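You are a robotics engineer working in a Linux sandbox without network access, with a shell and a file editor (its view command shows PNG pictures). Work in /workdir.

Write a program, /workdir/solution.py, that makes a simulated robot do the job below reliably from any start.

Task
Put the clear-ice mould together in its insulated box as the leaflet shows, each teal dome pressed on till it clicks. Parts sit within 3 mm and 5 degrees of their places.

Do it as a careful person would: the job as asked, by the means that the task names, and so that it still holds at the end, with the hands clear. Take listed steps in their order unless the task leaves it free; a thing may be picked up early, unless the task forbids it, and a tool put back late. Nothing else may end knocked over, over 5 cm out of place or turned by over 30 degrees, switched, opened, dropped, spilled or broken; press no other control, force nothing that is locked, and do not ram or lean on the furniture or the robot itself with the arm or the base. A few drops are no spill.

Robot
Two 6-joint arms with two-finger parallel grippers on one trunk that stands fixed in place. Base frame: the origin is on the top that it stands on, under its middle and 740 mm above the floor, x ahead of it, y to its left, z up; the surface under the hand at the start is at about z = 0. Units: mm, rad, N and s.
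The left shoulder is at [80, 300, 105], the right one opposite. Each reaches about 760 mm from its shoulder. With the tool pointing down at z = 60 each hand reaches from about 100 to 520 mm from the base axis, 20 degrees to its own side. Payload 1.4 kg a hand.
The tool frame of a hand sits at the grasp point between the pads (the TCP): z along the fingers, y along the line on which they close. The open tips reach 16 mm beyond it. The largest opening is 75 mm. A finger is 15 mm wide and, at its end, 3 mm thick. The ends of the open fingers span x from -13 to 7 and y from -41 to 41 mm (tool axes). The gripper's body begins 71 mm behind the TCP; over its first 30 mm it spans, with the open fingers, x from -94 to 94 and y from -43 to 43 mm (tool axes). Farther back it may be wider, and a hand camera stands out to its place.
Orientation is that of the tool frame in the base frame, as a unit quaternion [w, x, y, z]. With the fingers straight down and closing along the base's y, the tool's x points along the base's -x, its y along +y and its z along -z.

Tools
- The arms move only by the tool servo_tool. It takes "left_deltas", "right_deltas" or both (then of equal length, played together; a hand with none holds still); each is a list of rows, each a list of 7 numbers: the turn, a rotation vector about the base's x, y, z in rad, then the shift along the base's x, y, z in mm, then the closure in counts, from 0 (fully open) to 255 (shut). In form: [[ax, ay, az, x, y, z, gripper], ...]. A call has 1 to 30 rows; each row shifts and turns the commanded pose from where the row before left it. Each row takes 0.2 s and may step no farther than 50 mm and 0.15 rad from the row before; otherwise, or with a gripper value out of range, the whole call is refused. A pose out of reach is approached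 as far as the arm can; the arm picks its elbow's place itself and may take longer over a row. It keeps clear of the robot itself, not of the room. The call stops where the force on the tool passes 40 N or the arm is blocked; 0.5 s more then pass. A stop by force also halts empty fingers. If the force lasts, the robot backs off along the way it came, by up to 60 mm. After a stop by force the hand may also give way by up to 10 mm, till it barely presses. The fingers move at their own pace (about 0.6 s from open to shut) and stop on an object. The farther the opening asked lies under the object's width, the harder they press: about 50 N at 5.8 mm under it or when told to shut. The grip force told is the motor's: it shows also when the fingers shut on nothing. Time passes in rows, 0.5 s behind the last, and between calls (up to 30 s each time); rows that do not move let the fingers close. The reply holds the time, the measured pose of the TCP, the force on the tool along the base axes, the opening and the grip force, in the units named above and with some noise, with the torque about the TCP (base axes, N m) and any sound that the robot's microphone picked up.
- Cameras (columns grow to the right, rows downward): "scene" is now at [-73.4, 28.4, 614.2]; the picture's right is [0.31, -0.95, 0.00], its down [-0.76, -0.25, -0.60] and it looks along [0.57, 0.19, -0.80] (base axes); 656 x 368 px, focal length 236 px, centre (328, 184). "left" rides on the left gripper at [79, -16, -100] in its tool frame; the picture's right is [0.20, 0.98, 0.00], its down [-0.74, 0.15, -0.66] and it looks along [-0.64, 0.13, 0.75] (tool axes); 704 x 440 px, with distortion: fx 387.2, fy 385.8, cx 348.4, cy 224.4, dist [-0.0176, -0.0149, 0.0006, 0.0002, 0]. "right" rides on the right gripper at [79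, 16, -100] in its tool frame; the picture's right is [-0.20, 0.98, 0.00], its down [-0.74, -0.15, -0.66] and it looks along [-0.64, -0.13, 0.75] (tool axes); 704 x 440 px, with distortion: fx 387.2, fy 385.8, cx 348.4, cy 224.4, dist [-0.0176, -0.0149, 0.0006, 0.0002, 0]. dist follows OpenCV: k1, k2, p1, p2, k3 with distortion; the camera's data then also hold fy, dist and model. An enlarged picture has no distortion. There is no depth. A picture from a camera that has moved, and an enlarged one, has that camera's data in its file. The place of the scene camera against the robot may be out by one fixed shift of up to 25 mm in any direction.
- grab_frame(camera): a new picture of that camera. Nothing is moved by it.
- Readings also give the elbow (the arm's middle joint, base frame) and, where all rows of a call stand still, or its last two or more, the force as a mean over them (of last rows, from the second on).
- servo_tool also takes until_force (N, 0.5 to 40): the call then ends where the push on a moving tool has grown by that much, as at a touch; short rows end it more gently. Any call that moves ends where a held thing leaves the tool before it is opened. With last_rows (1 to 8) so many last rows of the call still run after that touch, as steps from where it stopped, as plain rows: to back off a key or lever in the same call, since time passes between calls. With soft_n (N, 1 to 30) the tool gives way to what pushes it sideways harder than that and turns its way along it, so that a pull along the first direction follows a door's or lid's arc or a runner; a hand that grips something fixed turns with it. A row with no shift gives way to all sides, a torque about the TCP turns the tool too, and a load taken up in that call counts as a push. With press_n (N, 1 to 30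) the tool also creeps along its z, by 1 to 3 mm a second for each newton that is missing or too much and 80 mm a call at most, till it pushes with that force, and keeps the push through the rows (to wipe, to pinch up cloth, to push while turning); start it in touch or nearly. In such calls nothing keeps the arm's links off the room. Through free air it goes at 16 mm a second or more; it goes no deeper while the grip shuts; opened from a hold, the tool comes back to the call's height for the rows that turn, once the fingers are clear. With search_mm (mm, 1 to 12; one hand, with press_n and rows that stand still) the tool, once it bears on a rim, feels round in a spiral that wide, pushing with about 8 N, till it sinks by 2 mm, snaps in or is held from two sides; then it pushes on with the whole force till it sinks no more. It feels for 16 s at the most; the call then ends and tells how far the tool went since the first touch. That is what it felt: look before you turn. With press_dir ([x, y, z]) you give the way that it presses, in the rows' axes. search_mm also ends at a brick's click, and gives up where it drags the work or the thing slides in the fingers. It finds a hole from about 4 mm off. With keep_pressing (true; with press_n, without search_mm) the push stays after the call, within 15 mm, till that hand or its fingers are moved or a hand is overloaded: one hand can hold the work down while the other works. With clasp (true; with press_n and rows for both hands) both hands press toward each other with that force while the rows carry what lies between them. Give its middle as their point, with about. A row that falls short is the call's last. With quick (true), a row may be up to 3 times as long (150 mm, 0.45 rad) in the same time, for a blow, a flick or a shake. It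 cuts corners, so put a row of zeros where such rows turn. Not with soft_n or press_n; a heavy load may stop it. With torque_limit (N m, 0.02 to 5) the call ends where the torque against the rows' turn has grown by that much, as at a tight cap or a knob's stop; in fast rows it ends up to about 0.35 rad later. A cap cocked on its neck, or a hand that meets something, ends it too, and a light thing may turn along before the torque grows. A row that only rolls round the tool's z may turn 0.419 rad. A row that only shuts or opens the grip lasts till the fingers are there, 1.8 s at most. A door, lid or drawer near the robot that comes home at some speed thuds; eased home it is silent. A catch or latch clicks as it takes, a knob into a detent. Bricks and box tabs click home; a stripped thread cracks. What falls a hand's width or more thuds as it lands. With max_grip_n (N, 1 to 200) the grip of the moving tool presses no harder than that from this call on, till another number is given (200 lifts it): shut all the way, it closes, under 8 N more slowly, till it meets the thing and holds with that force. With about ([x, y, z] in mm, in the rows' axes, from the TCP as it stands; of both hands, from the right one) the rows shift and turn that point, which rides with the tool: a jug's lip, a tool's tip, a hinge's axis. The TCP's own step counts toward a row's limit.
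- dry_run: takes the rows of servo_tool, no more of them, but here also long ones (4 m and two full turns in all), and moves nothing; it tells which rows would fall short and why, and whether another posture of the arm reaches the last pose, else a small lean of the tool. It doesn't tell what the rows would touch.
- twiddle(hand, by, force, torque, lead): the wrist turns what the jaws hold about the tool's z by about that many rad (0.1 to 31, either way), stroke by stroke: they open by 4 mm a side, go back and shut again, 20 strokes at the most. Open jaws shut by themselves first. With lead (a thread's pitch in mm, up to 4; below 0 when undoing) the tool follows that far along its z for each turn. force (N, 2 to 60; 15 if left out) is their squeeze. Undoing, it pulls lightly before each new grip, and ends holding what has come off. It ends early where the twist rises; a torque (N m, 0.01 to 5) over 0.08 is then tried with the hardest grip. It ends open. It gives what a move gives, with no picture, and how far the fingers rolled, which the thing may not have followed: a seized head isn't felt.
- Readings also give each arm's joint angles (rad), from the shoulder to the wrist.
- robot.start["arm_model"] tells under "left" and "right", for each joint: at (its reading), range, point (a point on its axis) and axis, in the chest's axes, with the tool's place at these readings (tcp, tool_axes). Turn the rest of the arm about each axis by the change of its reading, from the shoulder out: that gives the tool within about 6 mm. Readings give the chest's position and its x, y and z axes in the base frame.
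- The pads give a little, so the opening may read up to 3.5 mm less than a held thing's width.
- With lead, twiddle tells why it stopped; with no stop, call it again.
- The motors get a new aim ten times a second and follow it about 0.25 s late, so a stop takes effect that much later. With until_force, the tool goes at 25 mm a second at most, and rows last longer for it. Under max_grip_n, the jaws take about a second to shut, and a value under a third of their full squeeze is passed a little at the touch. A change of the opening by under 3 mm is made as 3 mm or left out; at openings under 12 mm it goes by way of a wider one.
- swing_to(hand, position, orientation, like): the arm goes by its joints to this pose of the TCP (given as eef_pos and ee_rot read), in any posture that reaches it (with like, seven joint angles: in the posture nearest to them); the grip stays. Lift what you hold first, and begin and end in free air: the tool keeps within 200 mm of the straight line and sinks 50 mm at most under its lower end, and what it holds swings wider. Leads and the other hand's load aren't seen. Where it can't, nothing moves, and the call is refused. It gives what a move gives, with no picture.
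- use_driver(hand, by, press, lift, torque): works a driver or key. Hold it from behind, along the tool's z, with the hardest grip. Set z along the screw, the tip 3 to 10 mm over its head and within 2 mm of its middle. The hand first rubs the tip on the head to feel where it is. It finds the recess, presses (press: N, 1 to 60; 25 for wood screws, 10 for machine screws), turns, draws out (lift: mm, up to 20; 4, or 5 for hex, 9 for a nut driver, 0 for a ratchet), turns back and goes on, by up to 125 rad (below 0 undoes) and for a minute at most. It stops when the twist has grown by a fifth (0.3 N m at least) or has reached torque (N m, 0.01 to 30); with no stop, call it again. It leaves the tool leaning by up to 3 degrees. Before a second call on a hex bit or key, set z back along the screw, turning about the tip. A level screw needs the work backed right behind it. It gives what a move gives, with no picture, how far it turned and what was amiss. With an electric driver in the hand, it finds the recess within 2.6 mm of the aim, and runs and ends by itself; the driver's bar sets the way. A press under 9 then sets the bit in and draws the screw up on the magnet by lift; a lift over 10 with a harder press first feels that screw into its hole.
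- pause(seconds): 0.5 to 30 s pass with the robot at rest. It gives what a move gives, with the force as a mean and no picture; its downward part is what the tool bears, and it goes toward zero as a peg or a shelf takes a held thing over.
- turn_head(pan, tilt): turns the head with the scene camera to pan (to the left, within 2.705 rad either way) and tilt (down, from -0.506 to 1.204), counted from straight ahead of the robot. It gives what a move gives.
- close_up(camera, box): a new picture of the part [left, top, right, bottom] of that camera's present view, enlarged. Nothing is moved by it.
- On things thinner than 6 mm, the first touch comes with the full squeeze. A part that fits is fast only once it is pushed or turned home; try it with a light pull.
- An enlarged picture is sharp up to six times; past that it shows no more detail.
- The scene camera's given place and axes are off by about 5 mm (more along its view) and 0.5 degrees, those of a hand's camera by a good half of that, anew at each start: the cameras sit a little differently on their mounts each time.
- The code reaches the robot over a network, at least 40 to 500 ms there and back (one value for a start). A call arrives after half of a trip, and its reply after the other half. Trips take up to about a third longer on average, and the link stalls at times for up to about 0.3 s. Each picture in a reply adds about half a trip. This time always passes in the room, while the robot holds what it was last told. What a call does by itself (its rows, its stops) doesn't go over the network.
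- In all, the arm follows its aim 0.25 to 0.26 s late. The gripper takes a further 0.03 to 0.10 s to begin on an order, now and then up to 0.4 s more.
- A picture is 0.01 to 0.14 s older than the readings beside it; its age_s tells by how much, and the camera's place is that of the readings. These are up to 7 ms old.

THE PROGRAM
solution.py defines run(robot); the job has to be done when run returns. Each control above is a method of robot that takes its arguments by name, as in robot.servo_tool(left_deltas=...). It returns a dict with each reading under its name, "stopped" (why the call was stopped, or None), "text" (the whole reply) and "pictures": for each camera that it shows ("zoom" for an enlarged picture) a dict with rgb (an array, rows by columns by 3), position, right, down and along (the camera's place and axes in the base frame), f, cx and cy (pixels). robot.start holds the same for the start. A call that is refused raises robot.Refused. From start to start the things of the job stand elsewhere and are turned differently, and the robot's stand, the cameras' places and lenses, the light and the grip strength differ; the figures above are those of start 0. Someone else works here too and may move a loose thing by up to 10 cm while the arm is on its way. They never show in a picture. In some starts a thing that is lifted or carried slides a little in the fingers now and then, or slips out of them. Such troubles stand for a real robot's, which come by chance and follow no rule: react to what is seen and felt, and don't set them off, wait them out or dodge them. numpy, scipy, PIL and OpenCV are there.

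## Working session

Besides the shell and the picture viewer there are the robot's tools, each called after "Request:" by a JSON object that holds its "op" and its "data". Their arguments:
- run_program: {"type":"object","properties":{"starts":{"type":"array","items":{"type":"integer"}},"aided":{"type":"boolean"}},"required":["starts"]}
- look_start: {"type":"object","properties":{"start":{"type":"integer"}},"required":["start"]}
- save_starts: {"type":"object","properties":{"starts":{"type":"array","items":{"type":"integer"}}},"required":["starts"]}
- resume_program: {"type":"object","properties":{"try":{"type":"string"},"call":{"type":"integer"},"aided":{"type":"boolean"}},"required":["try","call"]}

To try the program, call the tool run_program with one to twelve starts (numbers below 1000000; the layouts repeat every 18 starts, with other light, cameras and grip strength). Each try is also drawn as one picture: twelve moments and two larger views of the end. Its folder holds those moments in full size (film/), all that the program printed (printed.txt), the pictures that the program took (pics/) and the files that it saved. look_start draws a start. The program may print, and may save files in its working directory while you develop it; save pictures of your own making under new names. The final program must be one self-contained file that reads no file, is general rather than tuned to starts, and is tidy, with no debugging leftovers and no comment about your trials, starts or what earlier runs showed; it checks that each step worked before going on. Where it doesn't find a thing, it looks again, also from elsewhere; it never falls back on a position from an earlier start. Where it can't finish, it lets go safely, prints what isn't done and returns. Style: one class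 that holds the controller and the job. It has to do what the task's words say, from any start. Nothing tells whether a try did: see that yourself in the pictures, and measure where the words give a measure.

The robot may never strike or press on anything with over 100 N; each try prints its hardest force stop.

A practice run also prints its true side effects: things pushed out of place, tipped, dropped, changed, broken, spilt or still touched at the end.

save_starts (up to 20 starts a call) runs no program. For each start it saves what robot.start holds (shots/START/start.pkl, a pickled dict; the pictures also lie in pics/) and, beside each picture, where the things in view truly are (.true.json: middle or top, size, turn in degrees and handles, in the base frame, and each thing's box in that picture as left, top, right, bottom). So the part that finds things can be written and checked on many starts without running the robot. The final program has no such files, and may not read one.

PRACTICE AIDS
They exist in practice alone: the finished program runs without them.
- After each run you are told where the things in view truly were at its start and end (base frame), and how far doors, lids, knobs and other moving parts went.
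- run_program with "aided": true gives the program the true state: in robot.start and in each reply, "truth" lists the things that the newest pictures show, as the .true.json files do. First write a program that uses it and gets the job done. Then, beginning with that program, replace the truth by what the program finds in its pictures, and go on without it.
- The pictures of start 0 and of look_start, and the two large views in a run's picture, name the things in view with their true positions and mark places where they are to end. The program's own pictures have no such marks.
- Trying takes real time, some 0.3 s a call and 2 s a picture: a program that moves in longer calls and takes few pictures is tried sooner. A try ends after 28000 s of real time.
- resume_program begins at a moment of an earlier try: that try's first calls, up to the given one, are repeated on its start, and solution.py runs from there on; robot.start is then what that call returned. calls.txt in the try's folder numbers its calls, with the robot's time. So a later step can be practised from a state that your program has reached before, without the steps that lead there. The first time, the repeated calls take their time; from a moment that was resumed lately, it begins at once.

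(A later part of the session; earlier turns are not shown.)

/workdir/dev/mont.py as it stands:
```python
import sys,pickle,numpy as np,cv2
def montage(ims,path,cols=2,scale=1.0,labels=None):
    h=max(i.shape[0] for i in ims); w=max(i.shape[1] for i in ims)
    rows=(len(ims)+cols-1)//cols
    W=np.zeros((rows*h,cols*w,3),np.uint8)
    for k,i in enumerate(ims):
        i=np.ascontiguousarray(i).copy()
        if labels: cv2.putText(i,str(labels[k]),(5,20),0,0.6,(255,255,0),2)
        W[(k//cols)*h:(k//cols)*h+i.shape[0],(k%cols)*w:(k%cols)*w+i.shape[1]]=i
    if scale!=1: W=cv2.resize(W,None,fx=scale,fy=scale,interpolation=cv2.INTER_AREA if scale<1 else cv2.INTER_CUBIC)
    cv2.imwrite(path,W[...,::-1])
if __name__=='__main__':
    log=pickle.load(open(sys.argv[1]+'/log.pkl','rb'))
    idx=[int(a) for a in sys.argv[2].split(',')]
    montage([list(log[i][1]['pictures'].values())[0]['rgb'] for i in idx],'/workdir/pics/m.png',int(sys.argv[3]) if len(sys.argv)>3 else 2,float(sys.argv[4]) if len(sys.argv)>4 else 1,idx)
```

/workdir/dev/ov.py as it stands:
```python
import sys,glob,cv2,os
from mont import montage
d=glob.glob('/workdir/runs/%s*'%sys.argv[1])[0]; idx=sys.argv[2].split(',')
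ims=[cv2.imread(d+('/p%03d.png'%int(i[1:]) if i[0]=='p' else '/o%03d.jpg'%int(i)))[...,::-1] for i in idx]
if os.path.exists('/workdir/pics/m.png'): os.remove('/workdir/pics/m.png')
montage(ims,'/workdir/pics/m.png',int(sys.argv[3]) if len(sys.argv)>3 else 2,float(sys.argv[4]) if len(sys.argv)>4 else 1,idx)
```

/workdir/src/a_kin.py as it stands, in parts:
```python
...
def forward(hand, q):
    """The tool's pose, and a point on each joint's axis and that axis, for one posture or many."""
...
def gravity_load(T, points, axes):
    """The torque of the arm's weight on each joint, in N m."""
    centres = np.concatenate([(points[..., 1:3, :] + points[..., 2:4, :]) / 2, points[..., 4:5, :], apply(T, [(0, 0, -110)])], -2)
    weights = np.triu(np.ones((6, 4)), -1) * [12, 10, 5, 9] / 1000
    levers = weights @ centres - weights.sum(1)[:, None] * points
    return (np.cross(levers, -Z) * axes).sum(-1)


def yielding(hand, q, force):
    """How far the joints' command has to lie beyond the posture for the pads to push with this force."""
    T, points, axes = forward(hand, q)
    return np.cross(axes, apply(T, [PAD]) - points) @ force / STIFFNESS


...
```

```bash
cd /workdir; for r in 010_start9 010_start0; do grep -E 'PLAN|LOWER|PRESS|PICK F|FAIL|!!' runs/$r/log.txt | grep -v '^\[[0-4]\?[0-9] ' | cut -c1-150; echo; done
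```

```text
[63 78] LOWER True
[68 82] PLAN long baffle left tilt 12 grip 0 cost 0.8 (348.5 443.8 5.9|0.0 0.1 20.2) -> (365.0 151.6 16.4|-0.0 0.1 89.9)
[117 144] LOWER True
[122 148] PLAN short baffle left tilt 24 grip 0 cost 0.3 (311.5 353.3 6.0|-0.0 0.0 20.2) -> (395.8 112.4 16.6|0.1 0.1 179.9)
[134 169]   o044 scene short baffle held FAIL None 
[138 173]   o046 scene short baffle held FAIL None 
[149 187] LOWER True
[154 191]   o049 scene short baffle  FAIL None 
[154 191] PLAN short baffle left tilt 21 grip 0 cost 0.3 (435.6 399.2 6.0|-0.0 0.0 20.2) -> (395.9 190.8 16.5|0.1 0.0 179.9)
[206 250] LOWER True
[211 255] PLAN deck left tilt 6 grip 1 cost 0.7 (235.8 152.1 0.2|-0.1 0.0 89.9) -> (395.7 151.9 72.6|-0.0 0.1 89.9)
[225 278]   o063 scene box  FAIL share 0.49 hits 109 u2 0.1 d [-0.  0.  0.] [0.  0.  0.1] 
[226 278]   o064 left box  FAIL share 0.32 hits 35 u2 2.8 d [ 0.1 -0.  -0. ] [ 0.2  1.  -0.3] 
[229 281]   o065 scene box  FAIL share 0.44 hits 91 u2 0.1 d [-0.  0. -0.] [-0.   0.   0.1] 
[248 298] LOWER True
[253 302]   o071 scene box  FAIL share 0.39 hits 96 u2 0.0 d [ 0.  0. -0.] [0. 0. 0.] 
[253 302] PLAN cup left tilt 24 grip 0 cost 1.0 (342.1 -138.5 -0.2|0.0 0.1 0.0) -> (394.1 74.6 68.0|2.7 0.1 89.9)
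[257 311]   o073 left cup  FAIL share 0.00 hits 0 u2 0.0 d [-0. -0.  0.] [ 0. -0.  0.] 
[257 311] PICK False
[261 319] PLAN cup right tilt 30 grip 0 cost 1.3 (404.2 -44.8 -0.2|-0.0 0.1 -0.0) -> (394.0 74.6 68.0|2.7 0.1 89.9)
[271 342]   o077 right box  FAIL share 0.35 hits 55 u2 2.2 d [-0.1 -0.1  0.1] [3.8 0.8 1.7] 
[271 342]   o077 right long baffle  FAIL share 0.20 hits 41 u2 1.7 d [ 0.1  0.5 -0. ] [-2.2  0.9  4.8] 
[271 342]   o077 right long baffle  FAIL share 0.17 hits 18 u2 5.3 d [ 0.5  0.5 -0.1] [-0.3  5.7  7.3] 
[275 347]   o078 right box  FAIL share 0.41 hits 58 u2 0.8 d [-0.  -0.  -0.1] [-0.6  0.   0.1] 
[275 347]   o078 right long baffle  FAIL share 0.18 hits 32 u2 0.1 d [ 0.  0. -0.] [-0.1  0.1 -0.1] 
[275 347]   o078 right long baffle  FAIL share 0.06 hits 6 u2 0.0 d [-0. -0. -0.] [ 0.  -0.1 -0.1] 
[278 351] LOWER True
[283 355]   o080 scene box  FAIL share 0.48 hits 83 u2 0.1 d [0. 0. 0.] [0. 0. 0.] 
[283 355]   o080 scene cup  FAIL None 
[283 355] PLAN cup right tilt 36 grip 0 cost 2.0 (275.2 -30.9 -0.3|0.0 0.1 0.0) -> (394.4 152.7 67.9|2.7 0.1 89.9)

[80 101] LOWER True
[85 106] PLAN long baffle left tilt 18 grip 0 cost 0.9 (451.1 331.2 5.9|-0.0 -0.0 172.1) -> (432.9 47.0 16.7|0.1 0.1 89.9)
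[123 158] LOWER True
[128 163] PLAN short baffle left tilt 30 grip 0 cost 0.4 (375.9 268.8 6.0|0.0 -0.0 172.2) -> (463.7 7.7 16.8|0.1 -0.0 179.9)
[139 184]   o045 scene short baffle held FAIL None 
[147 192]   o047 scene short baffle held FAIL None 
[155 202] LOWER True
[160 207]   o051 scene short baffle  FAIL None 
[160 207] PLAN short baffle left tilt 30 grip 0 cost 0.4 (506.9 250.3 6.0|0.0 -0.0 172.2) -> (463.8 85.7 16.7|0.1 -0.1 179.9)
[170 226]   o054 scene short baffle held FAIL None 
[174 230]   o056 scene short baffle held FAIL None 
[190 250] LOWER True
[195 255]   o059 scene short baffle  FAIL None 
[195 255] PLAN deck left tilt 18 grip 1 cost 0.8 (308.7 53.0 0.1|-0.1 0.0 90.6) -> (463.7 46.7 72.8|0.1 0.1 89.9)
[214 282]   o064 scene box  FAIL share 0.49 hits 120 u2 0.4 d [ 0. -0. -0.] [-0.   0.1  0.1] 
[223 291] LOWER True
[228 295] PLAN cup right tilt 45 grip 0 cost 3.2 (449.6 -146.6 -0.1|0.0 0.1 0.0) -> (463.9 -31.2 65.6|-0.2 0.1 89.9)
[242 326]   o071 right long baffle  FAIL share 0.16 hits 19 u2 0.2 d [-0.1  0.   0. ] [-0.9  0.  -0.1] 
[242 326]   o071 right long baffle  FAIL share 0.06 hits 5 u2 0.1 d [0.1 0.  0. ] [-0.3 -0.  -0. ] 
[244 330]   o072 right long baffle  FAIL share 0.16 hits 14 u2 0.4 d [-0.  0. -0.] [-0.2  0.3  0.2] 
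[244 330]   o072 right long baffle  FAIL share 0.08 hits 5 u2 0.0 d [ 0. -0.  0.] [ 0. -0.  0.] 
[246 331]   o073 right long baffle  FAIL share 0.17 hits 14 u2 0.4 d [ 0. -0.  0.] [ 0.1 -0.2 -0.1] 
[246 331]   o073 right long baffle  FAIL share 0.06 hits 4 u2 0.0 d [ 0. -0.  0.] [ 0. -0.  0.] 
[248 335] LOWER True
[253 340]   o075 scene box  FAIL share 0.51 hits 154 u2 0.1 d [0. 0. 0.] [ 0.  0. -0.] 
[253 340] PLAN cup right tilt 27 grip 0 cost 1.2 (341.3 -140.0 -0.2|0.0 0.1 0.0) -> (463.6 46.8 65.8|-0.0 0.1 89.9)
[263 363]   o078 right box  FAIL share 0.41 hits 68 u2 1.7 d [-0.3 -0.2 -0. ] [ 1.  -0.7  1.8] 
[263 363]   o078 right long baffle  FAIL share 0.17 hits 16 u2 2.2 d [-0.   0.  -0.1] [-1.2 -2.   0.2] 
[263 363]   o078 right long baffle  FAIL share 0.19 hits 19 u2 0.7 d [-0.1 -0.1 -0.1] [-0.4 -1.1  0.7] 
[270 371]   o079 right long baffle  FAIL share 0.06 hits 6 u2 0.1 d [ 0. -0.  0.] [ 0.  -0.1  0. ] 
[270 371]   o079 right long baffle  FAIL share 0.20 hits 13 u2 0.0 d [-0. -0.  0.] [ 0. -0. -0.] 
[277 378]   o080 right box  FAIL share 0.52 hits 82 u2 1.0 d [-0.1 -0.  -0. ] [ 0.2 -0.6 -0.1] 
[277 378]   o080 right long baffle  FAIL share 0.09 hits 9 u2 0.6 d [-0.1 -0.  -0. ] [-0.1 -0.6  0.5] 
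[277 378]   o080 right long baffle  FAIL share 0.19 hits 15 u2 0.4 d [ 0.   0.1 -0. ] [-0.5 -0.1 -0.4] 
[284 385]   o081 right box  FAIL share 0.48 hits 82 u2 1.5 d [-0. -0.  0.] [ 0.2 -0.2  0. ] 
[284 385]   o081 right long baffle  FAIL share 0.05 hits 5 u2 0.0 d [ 0. -0.  0.] [-0. -0.  0.] 
[284 385]   o081 right long baffle  FAIL share 0.18 hits 15 u2 0.1 d [0. 0. 0.] [-0.1  0.1  0. ] 
[288 388]   o082 right box  FAIL share 0.48 hits 81 u2 0.8 d [-0.  0.  0.] [ 0.1 -0.1 -0.1] 
[288 388]   o082 right long baffle  FAIL share 0.08 hits 8 u2 0.0 d [ 0. -0.  0.] [ 0. -0.  0.] 
[288 388]   o082 right long baffle  FAIL share 0.25 hits 20 u2 0.0 d [0. 0. 0.] [-0.  0. -0.] 
[290 391] LOWER True
[295 396] PLAN cup right tilt 36 grip 0 cost 1.9 (176.9 45.7 -0.2|0.0 0.0 0.0) -> (463.6 125.0 65.7|-0.1 0.1 89.9)
[307 419]   o087 right box  FAIL share 0.45 hits 58 u2 0.3 d [ 0. -0.  0.] [ 0.3  0.6 -0.1] 
[307 419]   o087 right long baffle  FAIL share 0.00 hits 0 u2 0.0 d [0. 0. 0.] [0. 0. 0.] 
[307 419]   o087 right long baffle  FAIL share 0.16 hits 11 u2 0.3 d [0.1 0.  0. ] [-0.   0.6 -0.5] 
[310 424]   o088 right box  FAIL share 0.35 hits 38 u2 2.1 d [-0.1 -0.1  0.1] [0.8 0.2 1.2] 
[310 424]   o088 right long baffle  FAIL share 0.06 hits 4 u2 0.1 d [-0. -0. -0.] [ 0.  -0.2  0.3] 
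[310 424]   o088 right long baffle  FAIL share 0.07 hits 3 u2 0.4 d [-0.  -0.1  0. ] [0.5 0.  0.5] 
[312 427] LOWER True
[317 432]   o090 scene box  FAIL share 0.47 hits 100 u2 0.2 d [0. 0. 0.] [0. 0. 0.] 
[317 432] PLAN dome right tilt 36 grip 0 cost 3.0 (543.0 -141.6 -0.1|-0.0 -0.0 0.0) -> (465.1 124.6 87.7|0.0 0.0 0.0)
[337 466]   o094 right cup  FAIL share 0.36 hits 21 u2 0.2 d [ 0. -0.  0.] [ 0.   0.2 -0. ] 
[339 468]   o095 right box  FAIL share 0.34 hits 27 u2 0.5 d [0. 0. 0.] [-0.1  0.3 -0.5] 
[339 468]   o095 right cup  FAIL share 0.37 hits 40 u2 1.5 d [-0.1  0.1  0. ] [-0.6 -0.3 -0.5] 
[343 474]   !! servo_tool stopped in row 3 (right hand): the arm was blocked; the commanded pose is now the measured one heard: snap / stops so far: 1
[344 476]   !! servo_tool stopped in row 6 (right hand): the arm was blocked; the commanded pose is now the measured one stops so far: 2 / stopped in 
[345 477]   !! servo_tool None stops so far: 2
[345 477] PRESS False
[345 477] LOWER False
[346 478]   !! servo_tool None stops so far: 2
[347 478]   o096 right box  FAIL share 0.36 hits 28 u2 0.7 d [ 0.1 -0.  -0. ] [ 0.1  0.  -0.6] 
[348 480]   !! servo_tool None stops so far: 2
[349 481]   !! servo_tool None stops so far: 2
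[350 482]   !! servo_tool None stops so far: 2
[351 483]   !! servo_tool None stops so far: 2
[352 484]   !! servo_tool None stops so far: 2
[353 486]   !! servo_tool None stops so far: 2
[354 486]   o097 right box  FAIL share 0.47 hits 35 u2 1.3 d [ 0.1  0.1 -0. ] [-0.2  0.1 -0.9] 
[355 487]   !! servo_tool None stops so far: 2
[356 489]   !! servo_tool None stops so far: 2
[357 490]   !! servo_tool None stops so far: 2
[358 491]   !! servo_tool None stops so far: 2
[359 492]   !! servo_tool None stops so far: 2
[360 493]   !! servo_tool None stops so far: 2
[361 493]   o098 right box  FAIL share 0.40 hits 31 u2 0.6 d [ 0.1  0.  -0. ] [-0.3  0.1 -0.6] 
[362 495]   !! servo_tool None stops so far: 2
[363 496]   !! servo_tool None stops so far: 2
[364 497]   !! servo_tool None stops so far: 2
[365 498]   !! servo_tool None stops so far: 2
[366 499]   !! servo_tool None stops so far: 2
[367 500]   !! servo_tool None stops so far: 2
[368 500]   o099 right box  FAIL share 0.36 hits 28 u2 0.2 d [ 0.  -0.1 -0. ] [ 0.2  0.  -0. ] 
[368 500]   o099 right cup  FAIL share 0.22 hits 20 u2 1.2 d [-0.1  0.  -0. ] [-0.  -0.4 -0.9] 
[369 501]   !! servo_tool None stops so far: 2
[370 502]   !! servo_tool None stops so far: 2
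[371 503]   !! servo_tool None stops so far: 2
[372 504]   !! servo_tool None stops so far: 2
[373 505]   !! servo_tool None stops so far: 2
[374 506]   !! servo_tool None stops so far: 2
[375 506]   o100 right box  FAIL share 0.30 hits 24 u2 0.1 d [-0. -0. -0.] [ 0.1 -0.1  0. ] 
[375 506]   o100 right cup  FAIL share 0.26 hits 19 u2 0.9 d [-0.1 -0.  -0. ] [ 0.2 -0.3 -0.5] 
[376 508]   !! servo_tool None stops so far: 2
[377 509]   !! servo_tool None stops so far: 2
[378 510]   !! servo_tool None stops so far: 2
[379 511]   !! servo_tool None stops so far: 2
[380 512]   !! servo_tool None stops so far: 2
[381 513]   !! servo_tool None stops so far: 2
[382 514]   !! servo_tool None stops so far: 2
[383 515]   !! servo_tool None stops so far: 2
[384 516]   !! servo_tool None stops so far: 2
[385 518]   !! servo_tool stopped in row 3 (right hand): the arm was blocked; the commanded pose is now the measured one stops so far: 3 / stopped in 
[386 520]   !! servo_tool stopped in row 6 (right hand): the arm was blocked; the commanded pose is now the measured one stops so far: 4 / stopped in 
[387 521]   !! servo_tool None stops so far: 4
[387 521] PRESS False
[387 521] LOWER False
[388 522]   !! servo_tool None stops so far: 4
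[389 522]   o101 right box  FAIL share 0.43 hits 32 u2 2.3 d [ 0.1  0.1 -0. ] [-0.6  0.3 -1.3] 
[390 524]   !! servo_tool None stops so far: 4
[391 525]   !! servo_tool None stops so far: 4
[392 526]   !! servo_tool None stops so far: 4
[393 527]   !! servo_tool None stops so far: 4
[394 528]   !! servo_tool None stops so far: 4
[395 529]   !! servo_tool None stops so far: 4
[396 529]   o102 right box  FAIL share 0.44 hits 34 u2 0.5 d [ 0.1  0.  -0. ] [-0.2  0.2 -0.6] 
[397 530]   !! servo_tool None stops so far: 4
[398 532]   !! servo_tool None stops so far: 4
[399 532]   !! servo_tool None stops so far: 4
[400 534]   !! servo_tool None stops so far: 4
[401 534]   !! servo_tool None stops so far: 4
[402 536]   !! servo_tool None stops so far: 4
[403 536]   o103 right box  FAIL share 0.38 hits 30 u2 0.5 d [ 0.  -0.1  0. ] [0.3 0.1 0. ] 
[403 536]   o103 right cup  FAIL share 0.19 hits 11 u2 0.9 d [ 0. -0. -0.] [ 0.4 -0.1  0.2] 
[404 537]   !! servo_tool None stops so far: 4
[405 538]   !! servo_tool None stops so far: 4
[406 539]   !! servo_tool None stops so far: 4
[407 540]   !! servo_tool None stops so far: 4
[408 541]   !! servo_tool None stops so far: 4
[409 542]   !! servo_tool None stops so far: 4
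[410 542]   o104 right box  FAIL share 0.35 hits 27 u2 0.8 d [ 0.1 -0.1 -0. ] [ 0.4  0.2 -0.3] 
[411 543]   !! servo_tool None stops so far: 4
[412 544]   !! servo_tool None stops so far: 4
[413 546]   !! servo_tool None stops so far: 4
[414 547]   !! servo_tool None stops so far: 4
[415 548]   !! servo_tool None stops so far: 4
[416 549]   !! servo_tool None stops so far: 4
[417 549]   o105 right box  FAIL share 0.34 hits 27 u2 0.7 d [ 0.1  0.  -0. ] [-0.1  0.2 -0.7] 
[418 550]   !! servo_tool None stops so far: 4
[419 551]   !! servo_tool None stops so far: 4
[420 552]   !! servo_tool None stops so far: 4
[421 553]   !! servo_tool None stops so far: 4
[422 554]   !! servo_tool None stops so far: 4
[423 555]   !! servo_tool None stops so far: 4
[424 557]   !! servo_tool None stops so far: 4
[425 558]   !! servo_tool None stops so far: 4
[426 560]   !! servo_tool None stops so far: 4
[427 561]   !! servo_tool None stops so far: 4
[428 562]   !! servo_tool stopped in row 2 (right hand): the arm was blocked; the commanded pose is now the measured one stops so far: 5 / stopped in 
[429 563]   !! servo_tool None stops so far: 5
[429 563] PRESS False
[429 563] LOWER False
[430 564]   !! servo_tool None stops so far: 5
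[431 566]   !! servo_tool None stops so far: 5
[432 567]   !! servo_tool None stops so far: 5
[433 568]   !! servo_tool None stops so far: 5
[434 575]   !! servo_tool None stops so far: 5
[435 578]   !! servo_tool None right hand out of reach, approached as far as the arm can: row 6 (row 6: joint 4 at its end (1 is at the shoulder); sho
```

View /workdir/runs/010_start0/film.png

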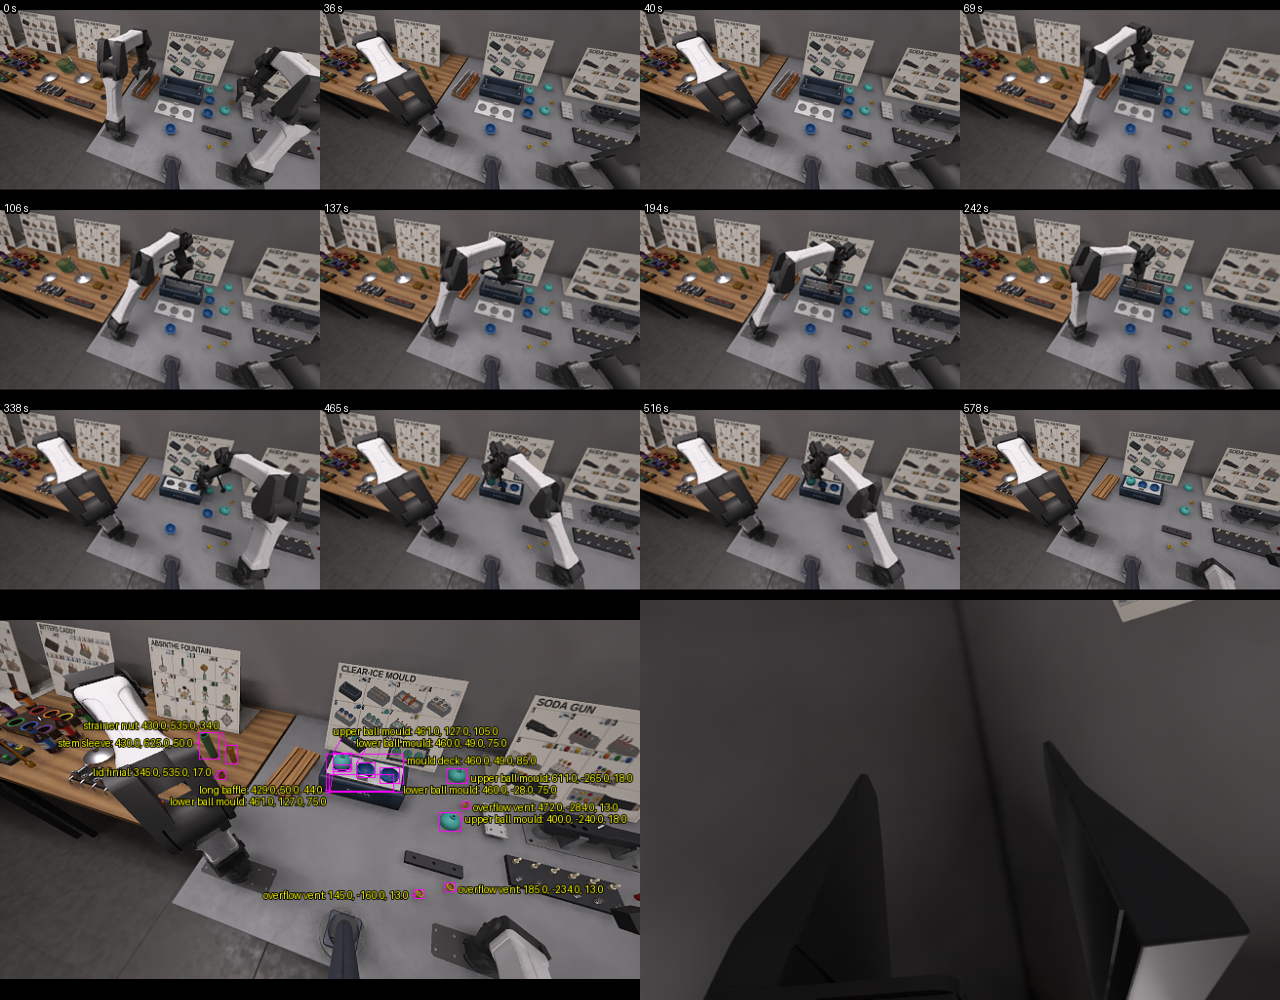

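```bash
cd /workdir; awk -F'[][ ]' '$2>=318 && $2<=346' runs/010_start0/log.txt | cut -c1-330; tail -5 runs/010_start0/log.txt | cut -c1-500
```

```text
[318 439]     move r 24 z 86.8 e [ 0.2 -0.4  2. ] eq [-1 -7  5 -5  1 -1] F [0 0 1] gap 75.1 
[319 439]   o091 right dome  OK share 0.90 hits 103 u2 0.3 d [0. 0. 0.] [-1.6  0.5 -0. ] (541.6 -141.1 -0.0|-0.0 0.0 -0.0)
[320 442]     move r 6 z 48.1 e [ 1.4 -0.6  2.2] eq [-2  1 -9  6  2  2] F [1 0 0] gap 75.1 
[321 442]   o092 right dome  OK share 0.88 hits 115 u2 0.5 d [ 0.1 -0.   0. ] [-0.4  1.   0.6] (541.1 -140.3 0.0|0.0 0.0 0.0)
[322 443]     move r 2 z 46.8 e [ 1.4 -1.1  1.2] eq [-3  0 -5  2  2  6] F [2 0 1] gap 75.1 
[323 445]     move r 4 z 21.4 e [0.7 0.3 2.3] eq [-1 -3 -3  1  2  0] F [0 0 1] gap 75.1 
[324 446]     move r 1 z 20.0 e [1.2 0.5 0.7] eq [ 0 -1  1 -7  1  0] F [0 0 2] gap 75.1 
[325 447]     move r 1 z 18.9 e [ 0.3  0.2 -0.7] eq [ 0  2  0 -3  1  0] F [0 0 1] gap 75.1 
[326 449]     move r 6 z 18.7 e [-0.1 -0.  -0.2] eq [0 0 0 0 0 0] F [ 0 -1  4] gap 57.4 
[327 451]     move r 4 (537.2 -143.1 10.3|-0.1 1.0 -0.1) e [-0.6 -0.1 -6.9] eq [ 0 17 -4  2  0 -5] F [ 0  0 -1] gap 57.4 
[328 452]     move r 4 (532.1 -159.9 62.3|-0.1 0.3 0.2) e [ 1.8 -0.6 -4.2] eq [-2 13 -5 -2  2  7] F [ 0  0 -1] gap 57.4 
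[328 452] PICK True
[329 458]     move r 24 (463.6 119.5 120.8|0.8 -0.4 -12.0) e [0.5 1.2 5.8] eq [ 1 -7 -4 -5  0  1] F [-2 -2  0] gap 57.4 
[330 458]   o093 right box  OK share 0.54 hits 39 u2 0.3 d [0.1 0.1 0. ] [-0.1  0.3 -0.4] (463.1 46.7 0.9|0.1 0.1 89.9)
[330 458]   o093 right cup  OK share 0.67 hits 125 u2 0.7 d [ 0. -0.  0.] [ 0.3  0.5 -0.3] (465.1 124.7 59.6|-0.0 0.2 -18.1)
[330 458]   o093 right dome held OK share 0.85 hits 105 u2 0.2 d [ 0.4 -0.3 -0. ] [0.4 0.4 0.6] (464.0 119.5 122.2|1.2 -0.8 -12.1)
[331 461]     move r 9 (466.6 122.9 94.0|-0.2 0.1 -12.2) e [ 1.6 -1.6 -0.8] eq [-4  3 -4  4 -1  0] F [1 0 1] gap 57.4 
[332 462]     move r 1 (464.5 124.1 90.1|-0.2 0.7 -11.9) e [-1.2  0.3 -3.9] eq [ 1 -2 16 -9  4  3] F [-2 -3 -1] gap 57.4 
[333 463]     move r 1 (465.8 125.8 91.3|0.2 0.5 -11.8) e [ 0.8  1.2 -3.6] eq [ 0  9 -2 -4  2  0] F [3 3 1] gap 57.4 
[334 464]     move r 1 (465.3 125.6 91.4|0.2 0.6 -11.7) e [ 0.1  0.8 -3.5] eq [ 0  6  2 -4  2  0] F [2 2 0] gap 57.4 
[335 465]     move r 1 (465.2 125.1 91.4|0.1 0.6 -11.8) e [ 0.3  0.2 -3.6] eq [ 0  6  1 -2 -1 -2] F [3 3 1] gap 57.4 
[336 466]     move r 1 (465.0 125.0 91.3|0.1 0.6 -11.8) e [-0.1  0.4 -3.6] eq [ 0  6  2 -2  1  0] F [3 3 0] gap 57.4 
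[337 466]   o094 right box  OK share 0.53 hits 35 u2 1.8 d [-0.  -0.2 -0.1] [ 0.7 -0.4  0.8] (463.1 46.7 0.9|0.1 0.1 89.9)
[337 466]   o094 right cup  FAIL share 0.36 hits 21 u2 0.2 d [ 0. -0.  0.] [ 0.   0.2 -0. ] 
[337 466]   o094 right dome held OK share 0.89 hits 108 u2 1.2 d [ 0.1 -0.1 -0. ] [-0.1 -0.2  0. ] (464.6 124.5 90.3|0.1 0.5 -11.8)
[338 468]     move r 2 (465.0 124.6 96.4|0.3 0.1 -11.9) e [-0.2 -0.6 -0.1] eq [ -1 -10  21 -12   3   0] F [-2 -3 -2] gap 57.4 
[339 468]   o095 right box  FAIL share 0.34 hits 27 u2 0.5 d [0. 0. 0.] [-0.1  0.3 -0.5] 
[339 468]   o095 right cup  FAIL share 0.37 hits 40 u2 1.5 d [-0.1  0.1  0. ] [-0.6 -0.3 -0.5] 
[339 468]   o095 right dome held OK share 0.88 hits 106 u2 0.5 d [ 0.1 -0.1 -0. ] [-0.  -0.1 -0. ] (465.0 124.6 96.4|0.4 -0.0 -11.9)
[340 470]     move r 4 (465.5 124.7 89.4|0.5 -0.3 -12.0) e [0.5 0.2 3.8] eq [  1  -1 -11   5  -5   0] F [4 2 3] gap 57.4 
[341 471]     move r 1 (463.9 124.2 86.7|-0.3 0.2 -11.9) e [-1.3 -0.5 -2.1] eq [ 1  5 -5  9  0  0] F [-1 -1  6] gap 57.4 push 8
[342 472]     move r 1 (462.2 123.2 83.5|-0.7 0.4 -11.9) e [-2.6 -1.  -3.3] eq [ 2 -3 13  2  0  0] F [ 1  1 15] gap 57.4 push 15
[343 474]   !! servo_tool stopped in row 3 (right hand): the arm was blocked; the commanded pose is now the measured one heard: snap / stops so far: 1 / stopped in row 3 (right hand): the arm was blocked; the commanded pose is now the measured one
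[343 474]     move r 1 (464.2 124.9 87.7|-0.2 0.1 -11.9) e [ 0.8 -1.6 -0.9] eq [-3  4 -6  8  0  0] F [0 0 3] gap 57.4 push 22
[344 476]   !! servo_tool stopped in row 6 (right hand): the arm was blocked; the commanded pose is now the measured one stops so far: 2 / stopped in row 6 (right hand): the arm was blocked; the commanded pose is now the measured one
[344 476]     move r 1 (463.6 124.7 86.2|-0.1 0.1 -11.9) e [-1.3  0.3 -0.5] eq [ 2 -7 15 -8  1  0] F [ 0 -1  2] gap 57.4 push 28
[345 477]   !! servo_tool None stops so far: 2
[345 477]     move r 1 (465.2 124.3 87.1|-0.1 0.1 -12.0) e [ 0.3 -0.9 -1.6] eq [-2  3 -2  3  1  0] F [-3 -4  1] gap 57.4 
[345 477] PRESS False
[345 477] LOWER False
[346 478]   !! servo_tool None stops so far: 2
[346 478]     move r 2 (464.0 123.1 91.1|-1.0 0.8 -12.0) e [ -1.2  -1.  -11.7] eq [ -1   4  31 -12   5   0] F [-2 -2 -2] gap 57.4 
[433 568]     move r 1 z 105.1 e [0. 0. 0.] eq [0 0 0 0 0 0] F [1 0 0] gap 67.0 
[433 568] LET_GO None
[434 575]   !! servo_tool None stops so far: 5
[435 578]   !! servo_tool None right hand out of reach, approached as far as the arm can: row 6 (row 6: joint 4 at its end (1 is at the shoulder); short by 10.0 mm and 0.035 rad) / stops so far: 5
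[435 578]     move r 44 z 373.0 e [-35.2  70.2 185.5] eq [ 561 -469 -362   51 -461 -218] F [ 0  0 -1] gap 67.0 
```

```bash
cd /workdir; awk -F'[][ ]' '$2>=219 && $2<=253' runs/010_start9/log.txt | cut -c1-170
```

```text
[219 267]     move l 1 z 26.5 e [ 0.5 -0.7 -0. ] eq [ 0  0  0 -3 -1 -2] F [ 2 -1  1] gap 26.0 
[220 268]     move l 1 z 26.4 e [ 0.5 -0.7 -0.1] eq [ 0  0  0 -4 -1 -2] F [ 2 -1  0] gap 26.0 
[221 270]     move l 6 z 26.8 e [-0.7  0.3  0.4] eq [ 0 -6  3  0 -2  0] F [2 0 0] gap 4.3 
[222 272]     move l 4 (234.3 153.1 16.7|0.4 0.3 89.5) e [ 0.5  1.3 -1.6] eq [ 8  3  4 -3 -4 -6] F [ 0 -1 -1] gap 4.3 
[223 274]     move l 4 (235.3 154.9 68.6|0.0 0.6 89.6) e [ 0.5 -0.5 -1.8] eq [  2  -1   8 -12  -2  -1] F [ 0  0 -2] gap 4.3 
[223 274] PICK True
[224 278]     move l 14 (393.9 152.1 100.0|0.4 0.3 89.5) e [-1.6 -0.5 -2.6] eq [ 0  1  9 -3 -8 -6] F [-2  0 -2] gap 4.3 
[225 278]   o063 scene box  FAIL share 0.49 hits 109 u2 0.1 d [-0.  0.  0.] [0.  0.  0.1] 
[225 278]   o063 scene deck held OK share 0.97 hits 239 u2 0.5 d [-0.1  0.1  0.1] [-1.1  0.3  1. ] (393.6 151.0 100.9|0.4 0.4 89.6)
[226 278]   o064 left box  FAIL share 0.32 hits 35 u2 2.8 d [ 0.1 -0.  -0. ] [ 0.2  1.  -0.3] 
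[226 278]   o064 left deck held OK share 0.78 hits 174 u2 1.2 d [ 0.1  0.  -0. ] [ 0.3 -0.1 -0.7] (393.8 151.1 100.8|0.3 0.4 89.6)
[227 280]     move l 7 (395.1 152.3 79.9|0.2 0.2 90.0) e [-0.3  0.8 -2.2] eq [ 2  0  9 -7 -1  1] F [0 0 0] gap 4.3 
[228 281]     move l 1 (394.9 152.3 80.7|0.2 0.2 89.9) e [-0.5  0.  -1.1] eq [ 0  5 -1  3 -1  0] F [ 1 -1  1] gap 4.3 
[229 281]   o065 scene box  FAIL share 0.44 hits 91 u2 0.1 d [-0.  0. -0.] [-0.   0.   0.1] 
[229 281]   o065 scene deck held OK share 0.97 hits 237 u2 0.3 d [ 0.1 -0.  -0. ] [ 0.   0.2 -0.3] (394.6 152.4 80.4|0.3 0.2 89.9)
[230 281]   o066 left box  OK share 0.84 hits 57 u2 6.1 d [ 0.   0.  -0.1] [0.  0.7 0.9] (395.7 151.8 0.6|-0.0 0.1 89.9)
[230 281]   o066 left deck held OK share 0.79 hits 177 u2 0.1 d [-0.  0. -0.] [-0.  -0.1 -0.1] (395.2 152.5 79.7|0.2 0.1 89.9)
[231 283]     move l 1 (395.3 152.6 80.2|0.2 0.2 90.1) e [-0.2  0.1 -1.8] eq [0 5 0 0 0 3] F [ 2 -1  1] gap 4.3 
[232 283]   o067 left box  OK share 0.84 hits 57 u2 2.6 d [-0.  0.  0.] [0.1 0.1 0.4] (395.7 151.7 0.6|-0.0 0.1 89.9)
[232 283]   o067 left deck held OK share 0.80 hits 179 u2 0.1 d [-0.  0. -0.] [-0.  -0.  -0.1] (395.4 152.6 79.8|0.2 0.2 90.0)
[233 284]     move l 1 (395.4 152.6 79.8|0.2 0.2 90.0) e [-0.1  0.1 -2.1] eq [0 7 0 0 1 2] F [ 1 -1  0] gap 4.3 
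[234 285]     move l 1 (395.3 152.7 79.8|0.2 0.2 90.0) e [-0.2  0.2 -2.1] eq [0 7 0 0 1 3] F [ 1 -2  0] gap 4.3 
[235 286]     move l 1 (395.4 152.8 79.9|0.1 0.1 90.0) e [-0.1  0.2 -2. ] eq [-1  7  0  1  2  3] F [ 1 -1 -1] gap 4.3 
[236 287]     move l 1 (395.4 152.8 79.9|0.1 0.1 90.0) e [-0.1  0.3 -2. ] eq [0 6 0 1 1 2] F [ 1 -1 -1] gap 4.3 
[237 288]     move l 1 (395.4 152.8 79.9|0.1 0.1 90.0) e [-0.1  0.3 -2. ] eq [0 6 0 1 1 2] F [ 1 -2  0] gap 4.3 
[238 289]     move l 1 (395.4 152.8 79.9|0.1 0.1 90.0) e [-0.1  0.3 -2. ] eq [0 6 0 1 2 2] F [ 1  0 -2] gap 4.3 
[239 289]   o068 left box  OK share 0.85 hits 58 u2 0.4 d [-0. -0. -0.] [ 0.1 -0.   0.1] (395.7 151.7 0.6|-0.0 0.1 89.9)
[239 289]   o068 left deck held OK share 0.81 hits 180 u2 0.1 d [-0.  0. -0.] [-0.  -0.  -0.1] (395.4 152.8 79.9|0.2 0.1 90.0)
[240 290]     move l 1 (395.3 152.8 79.9|0.2 0.1 90.0) e [-0.2  0.3 -2.1] eq [0 7 0 1 1 2] F [ 1 -1  0] gap 4.3 
[241 291]     move l 1 (395.2 152.9 79.9|0.2 0.1 90.0) e [-0.2  0.4 -2.1] eq [0 6 1 0 1 2] F [ 1 -2  0] gap 4.3 
[242 292]     move l 1 (395.8 153.2 82.0|-0.2 0.4 90.1) e [ 0.1  0.5 -0.4] eq [ 2  0  2 -2 -1  2] F [ 2 -1 -1] gap 4.3 
[243 293]     move l 1 (394.8 151.3 81.8|0.0 1.0 90.1) e [-0.9 -1.   0.1] eq [ 1 -1  0  1 -9  3] F [ 2 -1 -2] gap 4.3 
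[244 294]     move l 1 (395.1 151.1 81.9|-0.1 0.9 89.9) e [-0.1 -0.2  0. ] eq [-1  0  0  0  0 -2] F [ 0 -2  0] gap 4.3 
[245 294]   o069 left box  OK share 0.78 hits 56 u2 0.8 d [-0.1  0.   0. ] [ 0.1 -0.4  0.5] (395.7 151.8 0.6|-0.0 0.1 89.9)
[245 294]   o069 left deck held OK share 0.80 hits 178 u2 0.2 d [-0.  0. -0.] [-0.1 -0.  -0.1] (394.9 151.1 81.4|0.0 0.9 89.8)
[246 296]     move l 4 (394.8 152.1 75.9|-0.2 0.8 89.7) e [-0.3  1.3  4.3] eq [ 0 -6 -9 14  5 -2] F [ 0 -3  7] gap 4.3 
[247 297]     move l 1 (394.6 151.7 75.2|-0.1 0.8 89.7) e [-0.6  0.3  3.7] eq [ -1  -4 -10  13   2  -2] F [ 0 -2 14] gap 4.3 push 4
[248 298]     move l 1 (394.3 151.6 74.4|-0.1 0.8 89.7) e [-0.6  0.7  3.2] eq [-1 -5 -6 11  3 -2] F [ 1 -2 17] gap 4.3 push 8
[248 298] LOWER True
[248 298] PUT True
[249 299]     move l 3 (393.0 151.8 72.0|0.2 0.8 89.7) e [-1.3  0.1 -2.2] eq [ 0  1  8 -4 -4  0] F [-2  0  9] gap 16.2 
[250 301]     move l 4 z 120.4 e [ 0.8 -1.6 -1.8] eq [ -1   1   6 -12  -3   0] F [ 0  0 -2] gap 16.4 
[251 302]     move l 4 z 168.1 e [ 1.2  0.4 -0.3] eq [  2  -6   9 -11   1  -3] F [-2  1 -2] gap 16.4 
[251 302] LET_GO None
[252 302]   o070 left box  OK share 0.53 hits 99 u2 1.9 d [-0.   0.   0.2] [0.8 0.2 0.2] (395.7 151.8 0.6|-0.0 0.1 89.9)
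[252 302]   o070 left deck  OK share 0.92 hits 263 u2 4.0 d [ 2.6 -0.  -0. ] [0.6 1.1 2.5] (394.7 152.4 75.0|2.5 0.1 89.9)
[253 302]   o071 scene box  FAIL share 0.39 hits 96 u2 0.0 d [ 0.  0. -0.] [0. 0. 0.] 
[253 302]   o071 scene deck  OK share 0.97 hits 390 u2 1.3 d [0.2 0.  0. ] [0.4 0.2 0.2] (394.6 152.7 75.2|2.7 0.1 89.9)
[253 302] SEATED True
[253 302] PLAN cup left tilt 24 grip 0 cost 1.0 (342.1 -138.5 -0.2|0.0 0.1 0.0) -> (394.1 74.6 68.0|2.7 0.1 89.9)
```

```bash
cd /workdir; tail -3 runs/010_start0/calls.txt | cut -c1-300; cd dev; cat > m3.py <<'E'
from lib import *
np.set_printoptions(precision=3,suppress=True,linewidth=200)
M=pickle.load(open('../runs/010_start0/moves.pkl','rb'))
m=M[-1]; print(m['path'][::4]); print(m['q'])
st=pickle.load(open(sorted(glob.glob('../runs/010_start0/state_*'))[0],'rb')); print(st['arms']['right'].low,st['arms']['right'].high)
for m in M:
    if m['force'] is not None and m['n']>335:
        q=m['path'][-1]; d=yielding('right',q,m['force']); print(m['n'],m['force'][2],d,forward('right',q+d)[0][:3,3]-forward('right',q)[0][:3,3])
E
python3 m3.py; python3 ov.py 010_start9 70,71 2 1
```

```text
433 568.5 s servo_tool
434 575.2 s servo_tool
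435 577.6 s servo_tool
[[ 0.822  0.961 -1.081 -0.545  0.028  0.01 ]
 [ 0.822  0.788 -1.204 -0.545  0.028  0.01 ]
 [ 0.81   0.605 -1.321 -0.543  0.028  0.01 ]
 [ 0.758  0.404 -1.401 -0.534  0.027  0.01 ]
 [ 0.639  0.174 -1.422 -0.516  0.025  0.009]
 [ 0.259 -0.12  -1.172 -0.456  0.019  0.007]
 [-0.158 -0.416 -0.878 -0.39   0.013  0.005]
 [-0.575 -0.713 -0.584 -0.325  0.007  0.003]
 [-0.935 -0.883 -0.271 -0.268  0.002  0.001]
 [-1.04  -0.698 -0.01  -0.251  0.     0.   ]
 [-1.05  -0.428  0.194 -0.25   0.     0.   ]]
[-0.489 -0.819 -0.112 -0.199 -0.461 -0.218]
[-2.583 -1.536 -1.536 -3.107 -1.536 -2.059] [ 3.019  2.059  1.484 -0.035  1.536  2.059]
341 -8.0 [ 0.     0.057  0.037  0.097 -0.002  0.   ] [-19.651 -21.777 -52.829]
342 -15.0 [ 0.     0.107  0.069  0.18  -0.003  0.001] [-39.898 -44.145 -92.588]
343 -22.0 [ 0.     0.157  0.101  0.265 -0.005  0.001] [ -62.286  -68.835 -126.58 ]
344 -28.0 [ 0.     0.2    0.128  0.336 -0.006  0.001] [ -82.887  -90.749 -150.045]
383 -8.0 [ 0.     0.057  0.036  0.093 -0.002  0.   ] [-18.85  -20.889 -51.792]
384 -15.0 [ 0.     0.107  0.067  0.174 -0.004  0.001] [-38.158 -42.377 -90.957]
385 -22.0 [ 0.     0.157  0.099  0.256 -0.006  0.001] [ -59.799  -65.902 -124.63 ]
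386 -28.0 [ 0.     0.2    0.125  0.326 -0.007  0.001] [ -79.442  -87.25  -148.536]
425 -8.0 [ 0.     0.057  0.035  0.091 -0.002  0.   ] [-18.352 -20.306 -51.15 ]
426 -15.0 [ 0.     0.107  0.066  0.17  -0.004  0.001] [-37.133 -41.215 -89.864]
427 -22.0 [ 0.     0.157  0.097  0.25  -0.006  0.001] [ -57.951  -64.205 -123.092]
428 -28.0 [ 0.     0.2    0.124  0.319 -0.008  0.001] [ -76.925  -85.197 -147.114]
```

View /workdir/pics/m.png

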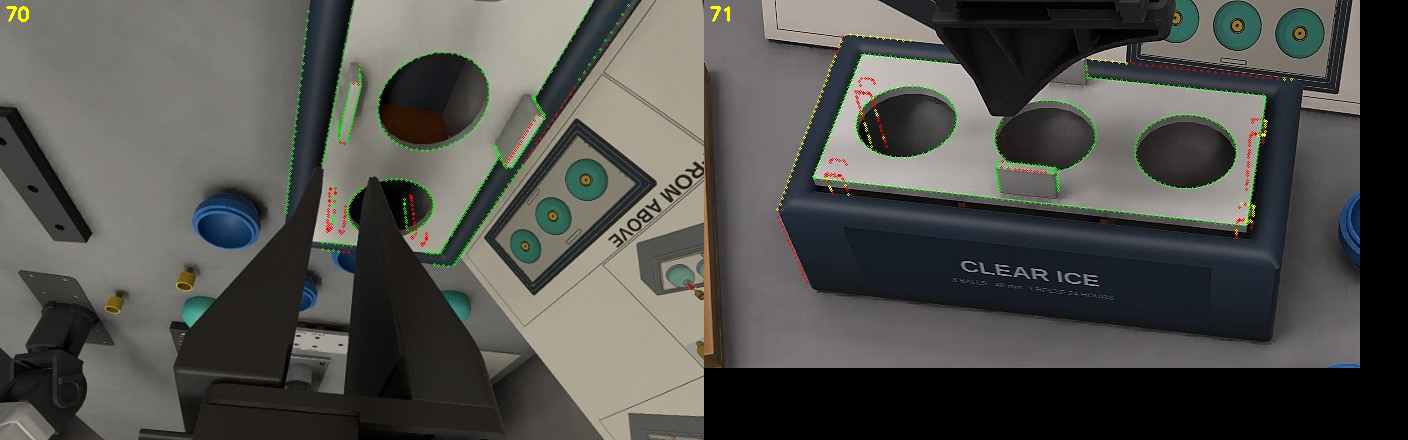

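```bash
cd /workdir/dev; cat > m4.py <<'E'
from lib import *
np.set_printoptions(precision=1,suppress=True,linewidth=200)
R=[]
for f in sys.argv[1:]:
  for m in pickle.load(open(glob.glob('../runs/%s*/moves.pkl'%f)[0],'rb')):
    if m['force'] is not None or len(m['path'])>30 or abs(m['F'][2])>4 or (f=='010_start0' and m['n']>330): continue
    g=gravity_load(*forward(m['hand'],m['q'])); p=np.r_[[m['q0']],m['path']]
    R.append((g,m['cmd']-m['q'],m['q']-m['q0'],p[-1]-p[-2],np.full(6,len(m['path']))))
g,l,d,last,n=np.array(R).transpose(1,0,2)
for j in range(6):
  for name,sel in (('one',n[:,j]==1),('few',(n[:,j]>1)&(n[:,j]<10)),('long',n[:,j]>=10)):
    out=[]
    for s in (1,-1):
        k=sel&(d[:,j]*s>.003)&(last[:,j]*s>0)&(l[:,j]*s>-.01)
        A=np.c_[np.ones(k.sum()),np.abs(g[k,j])-np.abs(g[:,j]).mean()][:,:2 if j in(1,2,3) else 1]; c=np.linalg.lstsq(A,l[k,j]*1e3,rcond=None)[0]
        st=sel&(np.abs(d[:,j])<.001)&(last[:,j]*s>.002)
        out.append('n%3d %s sd %.1f stall n%d %.0f'%(k.sum(),c,np.std(l[k,j]*1e3-A@c),st.sum(),np.mean(l[st,j]*1e3) if st.any() else 0))
    print('j%d'%(j+1),name,'load %.1f+-%.1f'%(np.abs(g[:,j]).mean(),np.abs(g[:,j]).std()),' | '.join(out))
E
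python3 m4.py 008 010_start9 010_start0 2>/dev/null
```

```text
j1 one load 0.0+-0.0 n  6 [3.5] sd 1.8 stall n0 0 | n  5 [-6.4] sd 1.7 stall n0 0
j1 few load 0.0+-0.0 n 59 [5.1] sd 2.5 stall n0 0 | n 46 [-5.7] sd 2.6 stall n0 0
j1 long load 0.0+-0.0 n 16 [5.9] sd 3.5 stall n0 0 | n 23 [-7.1] sd 2.2 stall n0 0
j2 one load 7.1+-2.4 n  5 [11.7  5.7] sd 3.8 stall n15 22 | n 10 [-24.1   1.3] sd 4.3 stall n34 -28
j2 few load 7.1+-2.4 n 98 [15.3  1.8] sd 4.6 stall n3 6 | n 52 [-21.9  -1.2] sd 5.0 stall n2 -29
j2 long load 7.1+-2.4 n 37 [14.7  2.3] sd 3.9 stall n0 0 | n 18 [-20.4  -1.9] sd 3.4 stall n0 0
j3 one load 5.0+-0.2 n 19 [ 14.4 -24.8] sd 7.9 stall n3 17 | n 16 [-12.4  21.3] sd 7.0 stall n2 -14
j3 few load 5.0+-0.2 n118 [11.1  2.7] sd 6.0 stall n0 0 | n 71 [-19.5  -0. ] sd 6.9 stall n1 -23
j3 long load 5.0+-0.2 n 26 [14.   6.1] sd 5.0 stall n0 0 | n 14 [-14.8  -6.4] sd 3.2 stall n0 0
j4 one load 0.3+-0.2 n 20 [  6.1 -19.8] sd 4.2 stall n29 15 | n 38 [-13.8   8.9] sd 5.5 stall n20 -17
j4 few load 0.3+-0.2 n 69 [16.   6.2] sd 5.6 stall n0 0 | n121 [-13.4   1.6] sd 5.6 stall n0 0
j4 long load 0.3+-0.2 n  9 [  8.7 -24.8] sd 2.1 stall n0 0 | n 29 [-13.6  -7.6] sd 3.6 stall n0 0
j5 one load 0.1+-0.1 n 18 [9.5] sd 2.1 stall n2 14 | n 23 [-11.6] sd 3.2 stall n18 -18
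j5 few load 0.1+-0.1 n 39 [10.6] sd 2.8 stall n0 0 | n 48 [-11.8] sd 3.4 stall n0 0
j5 long load 0.1+-0.1 n 22 [11.8] sd 3.7 stall n0 0 | n 17 [-9.] sd 3.3 stall n0 0
j6 one load 0.0+-0.0 n  2 [8.6] sd 4.2 stall n31 8 | n 15 [-7.7] sd 2.5 stall n37 5
j6 few load 0.0+-0.0 n 31 [9.2] sd 3.5 stall n0 0 | n 48 [-8.6] sd 2.7 stall n1 -17
j6 long load 0.0+-0.0 n 21 [9.2] sd 3.6 stall n0 0 | n 17 [-7.5] sd 6.3 stall n0 0
```

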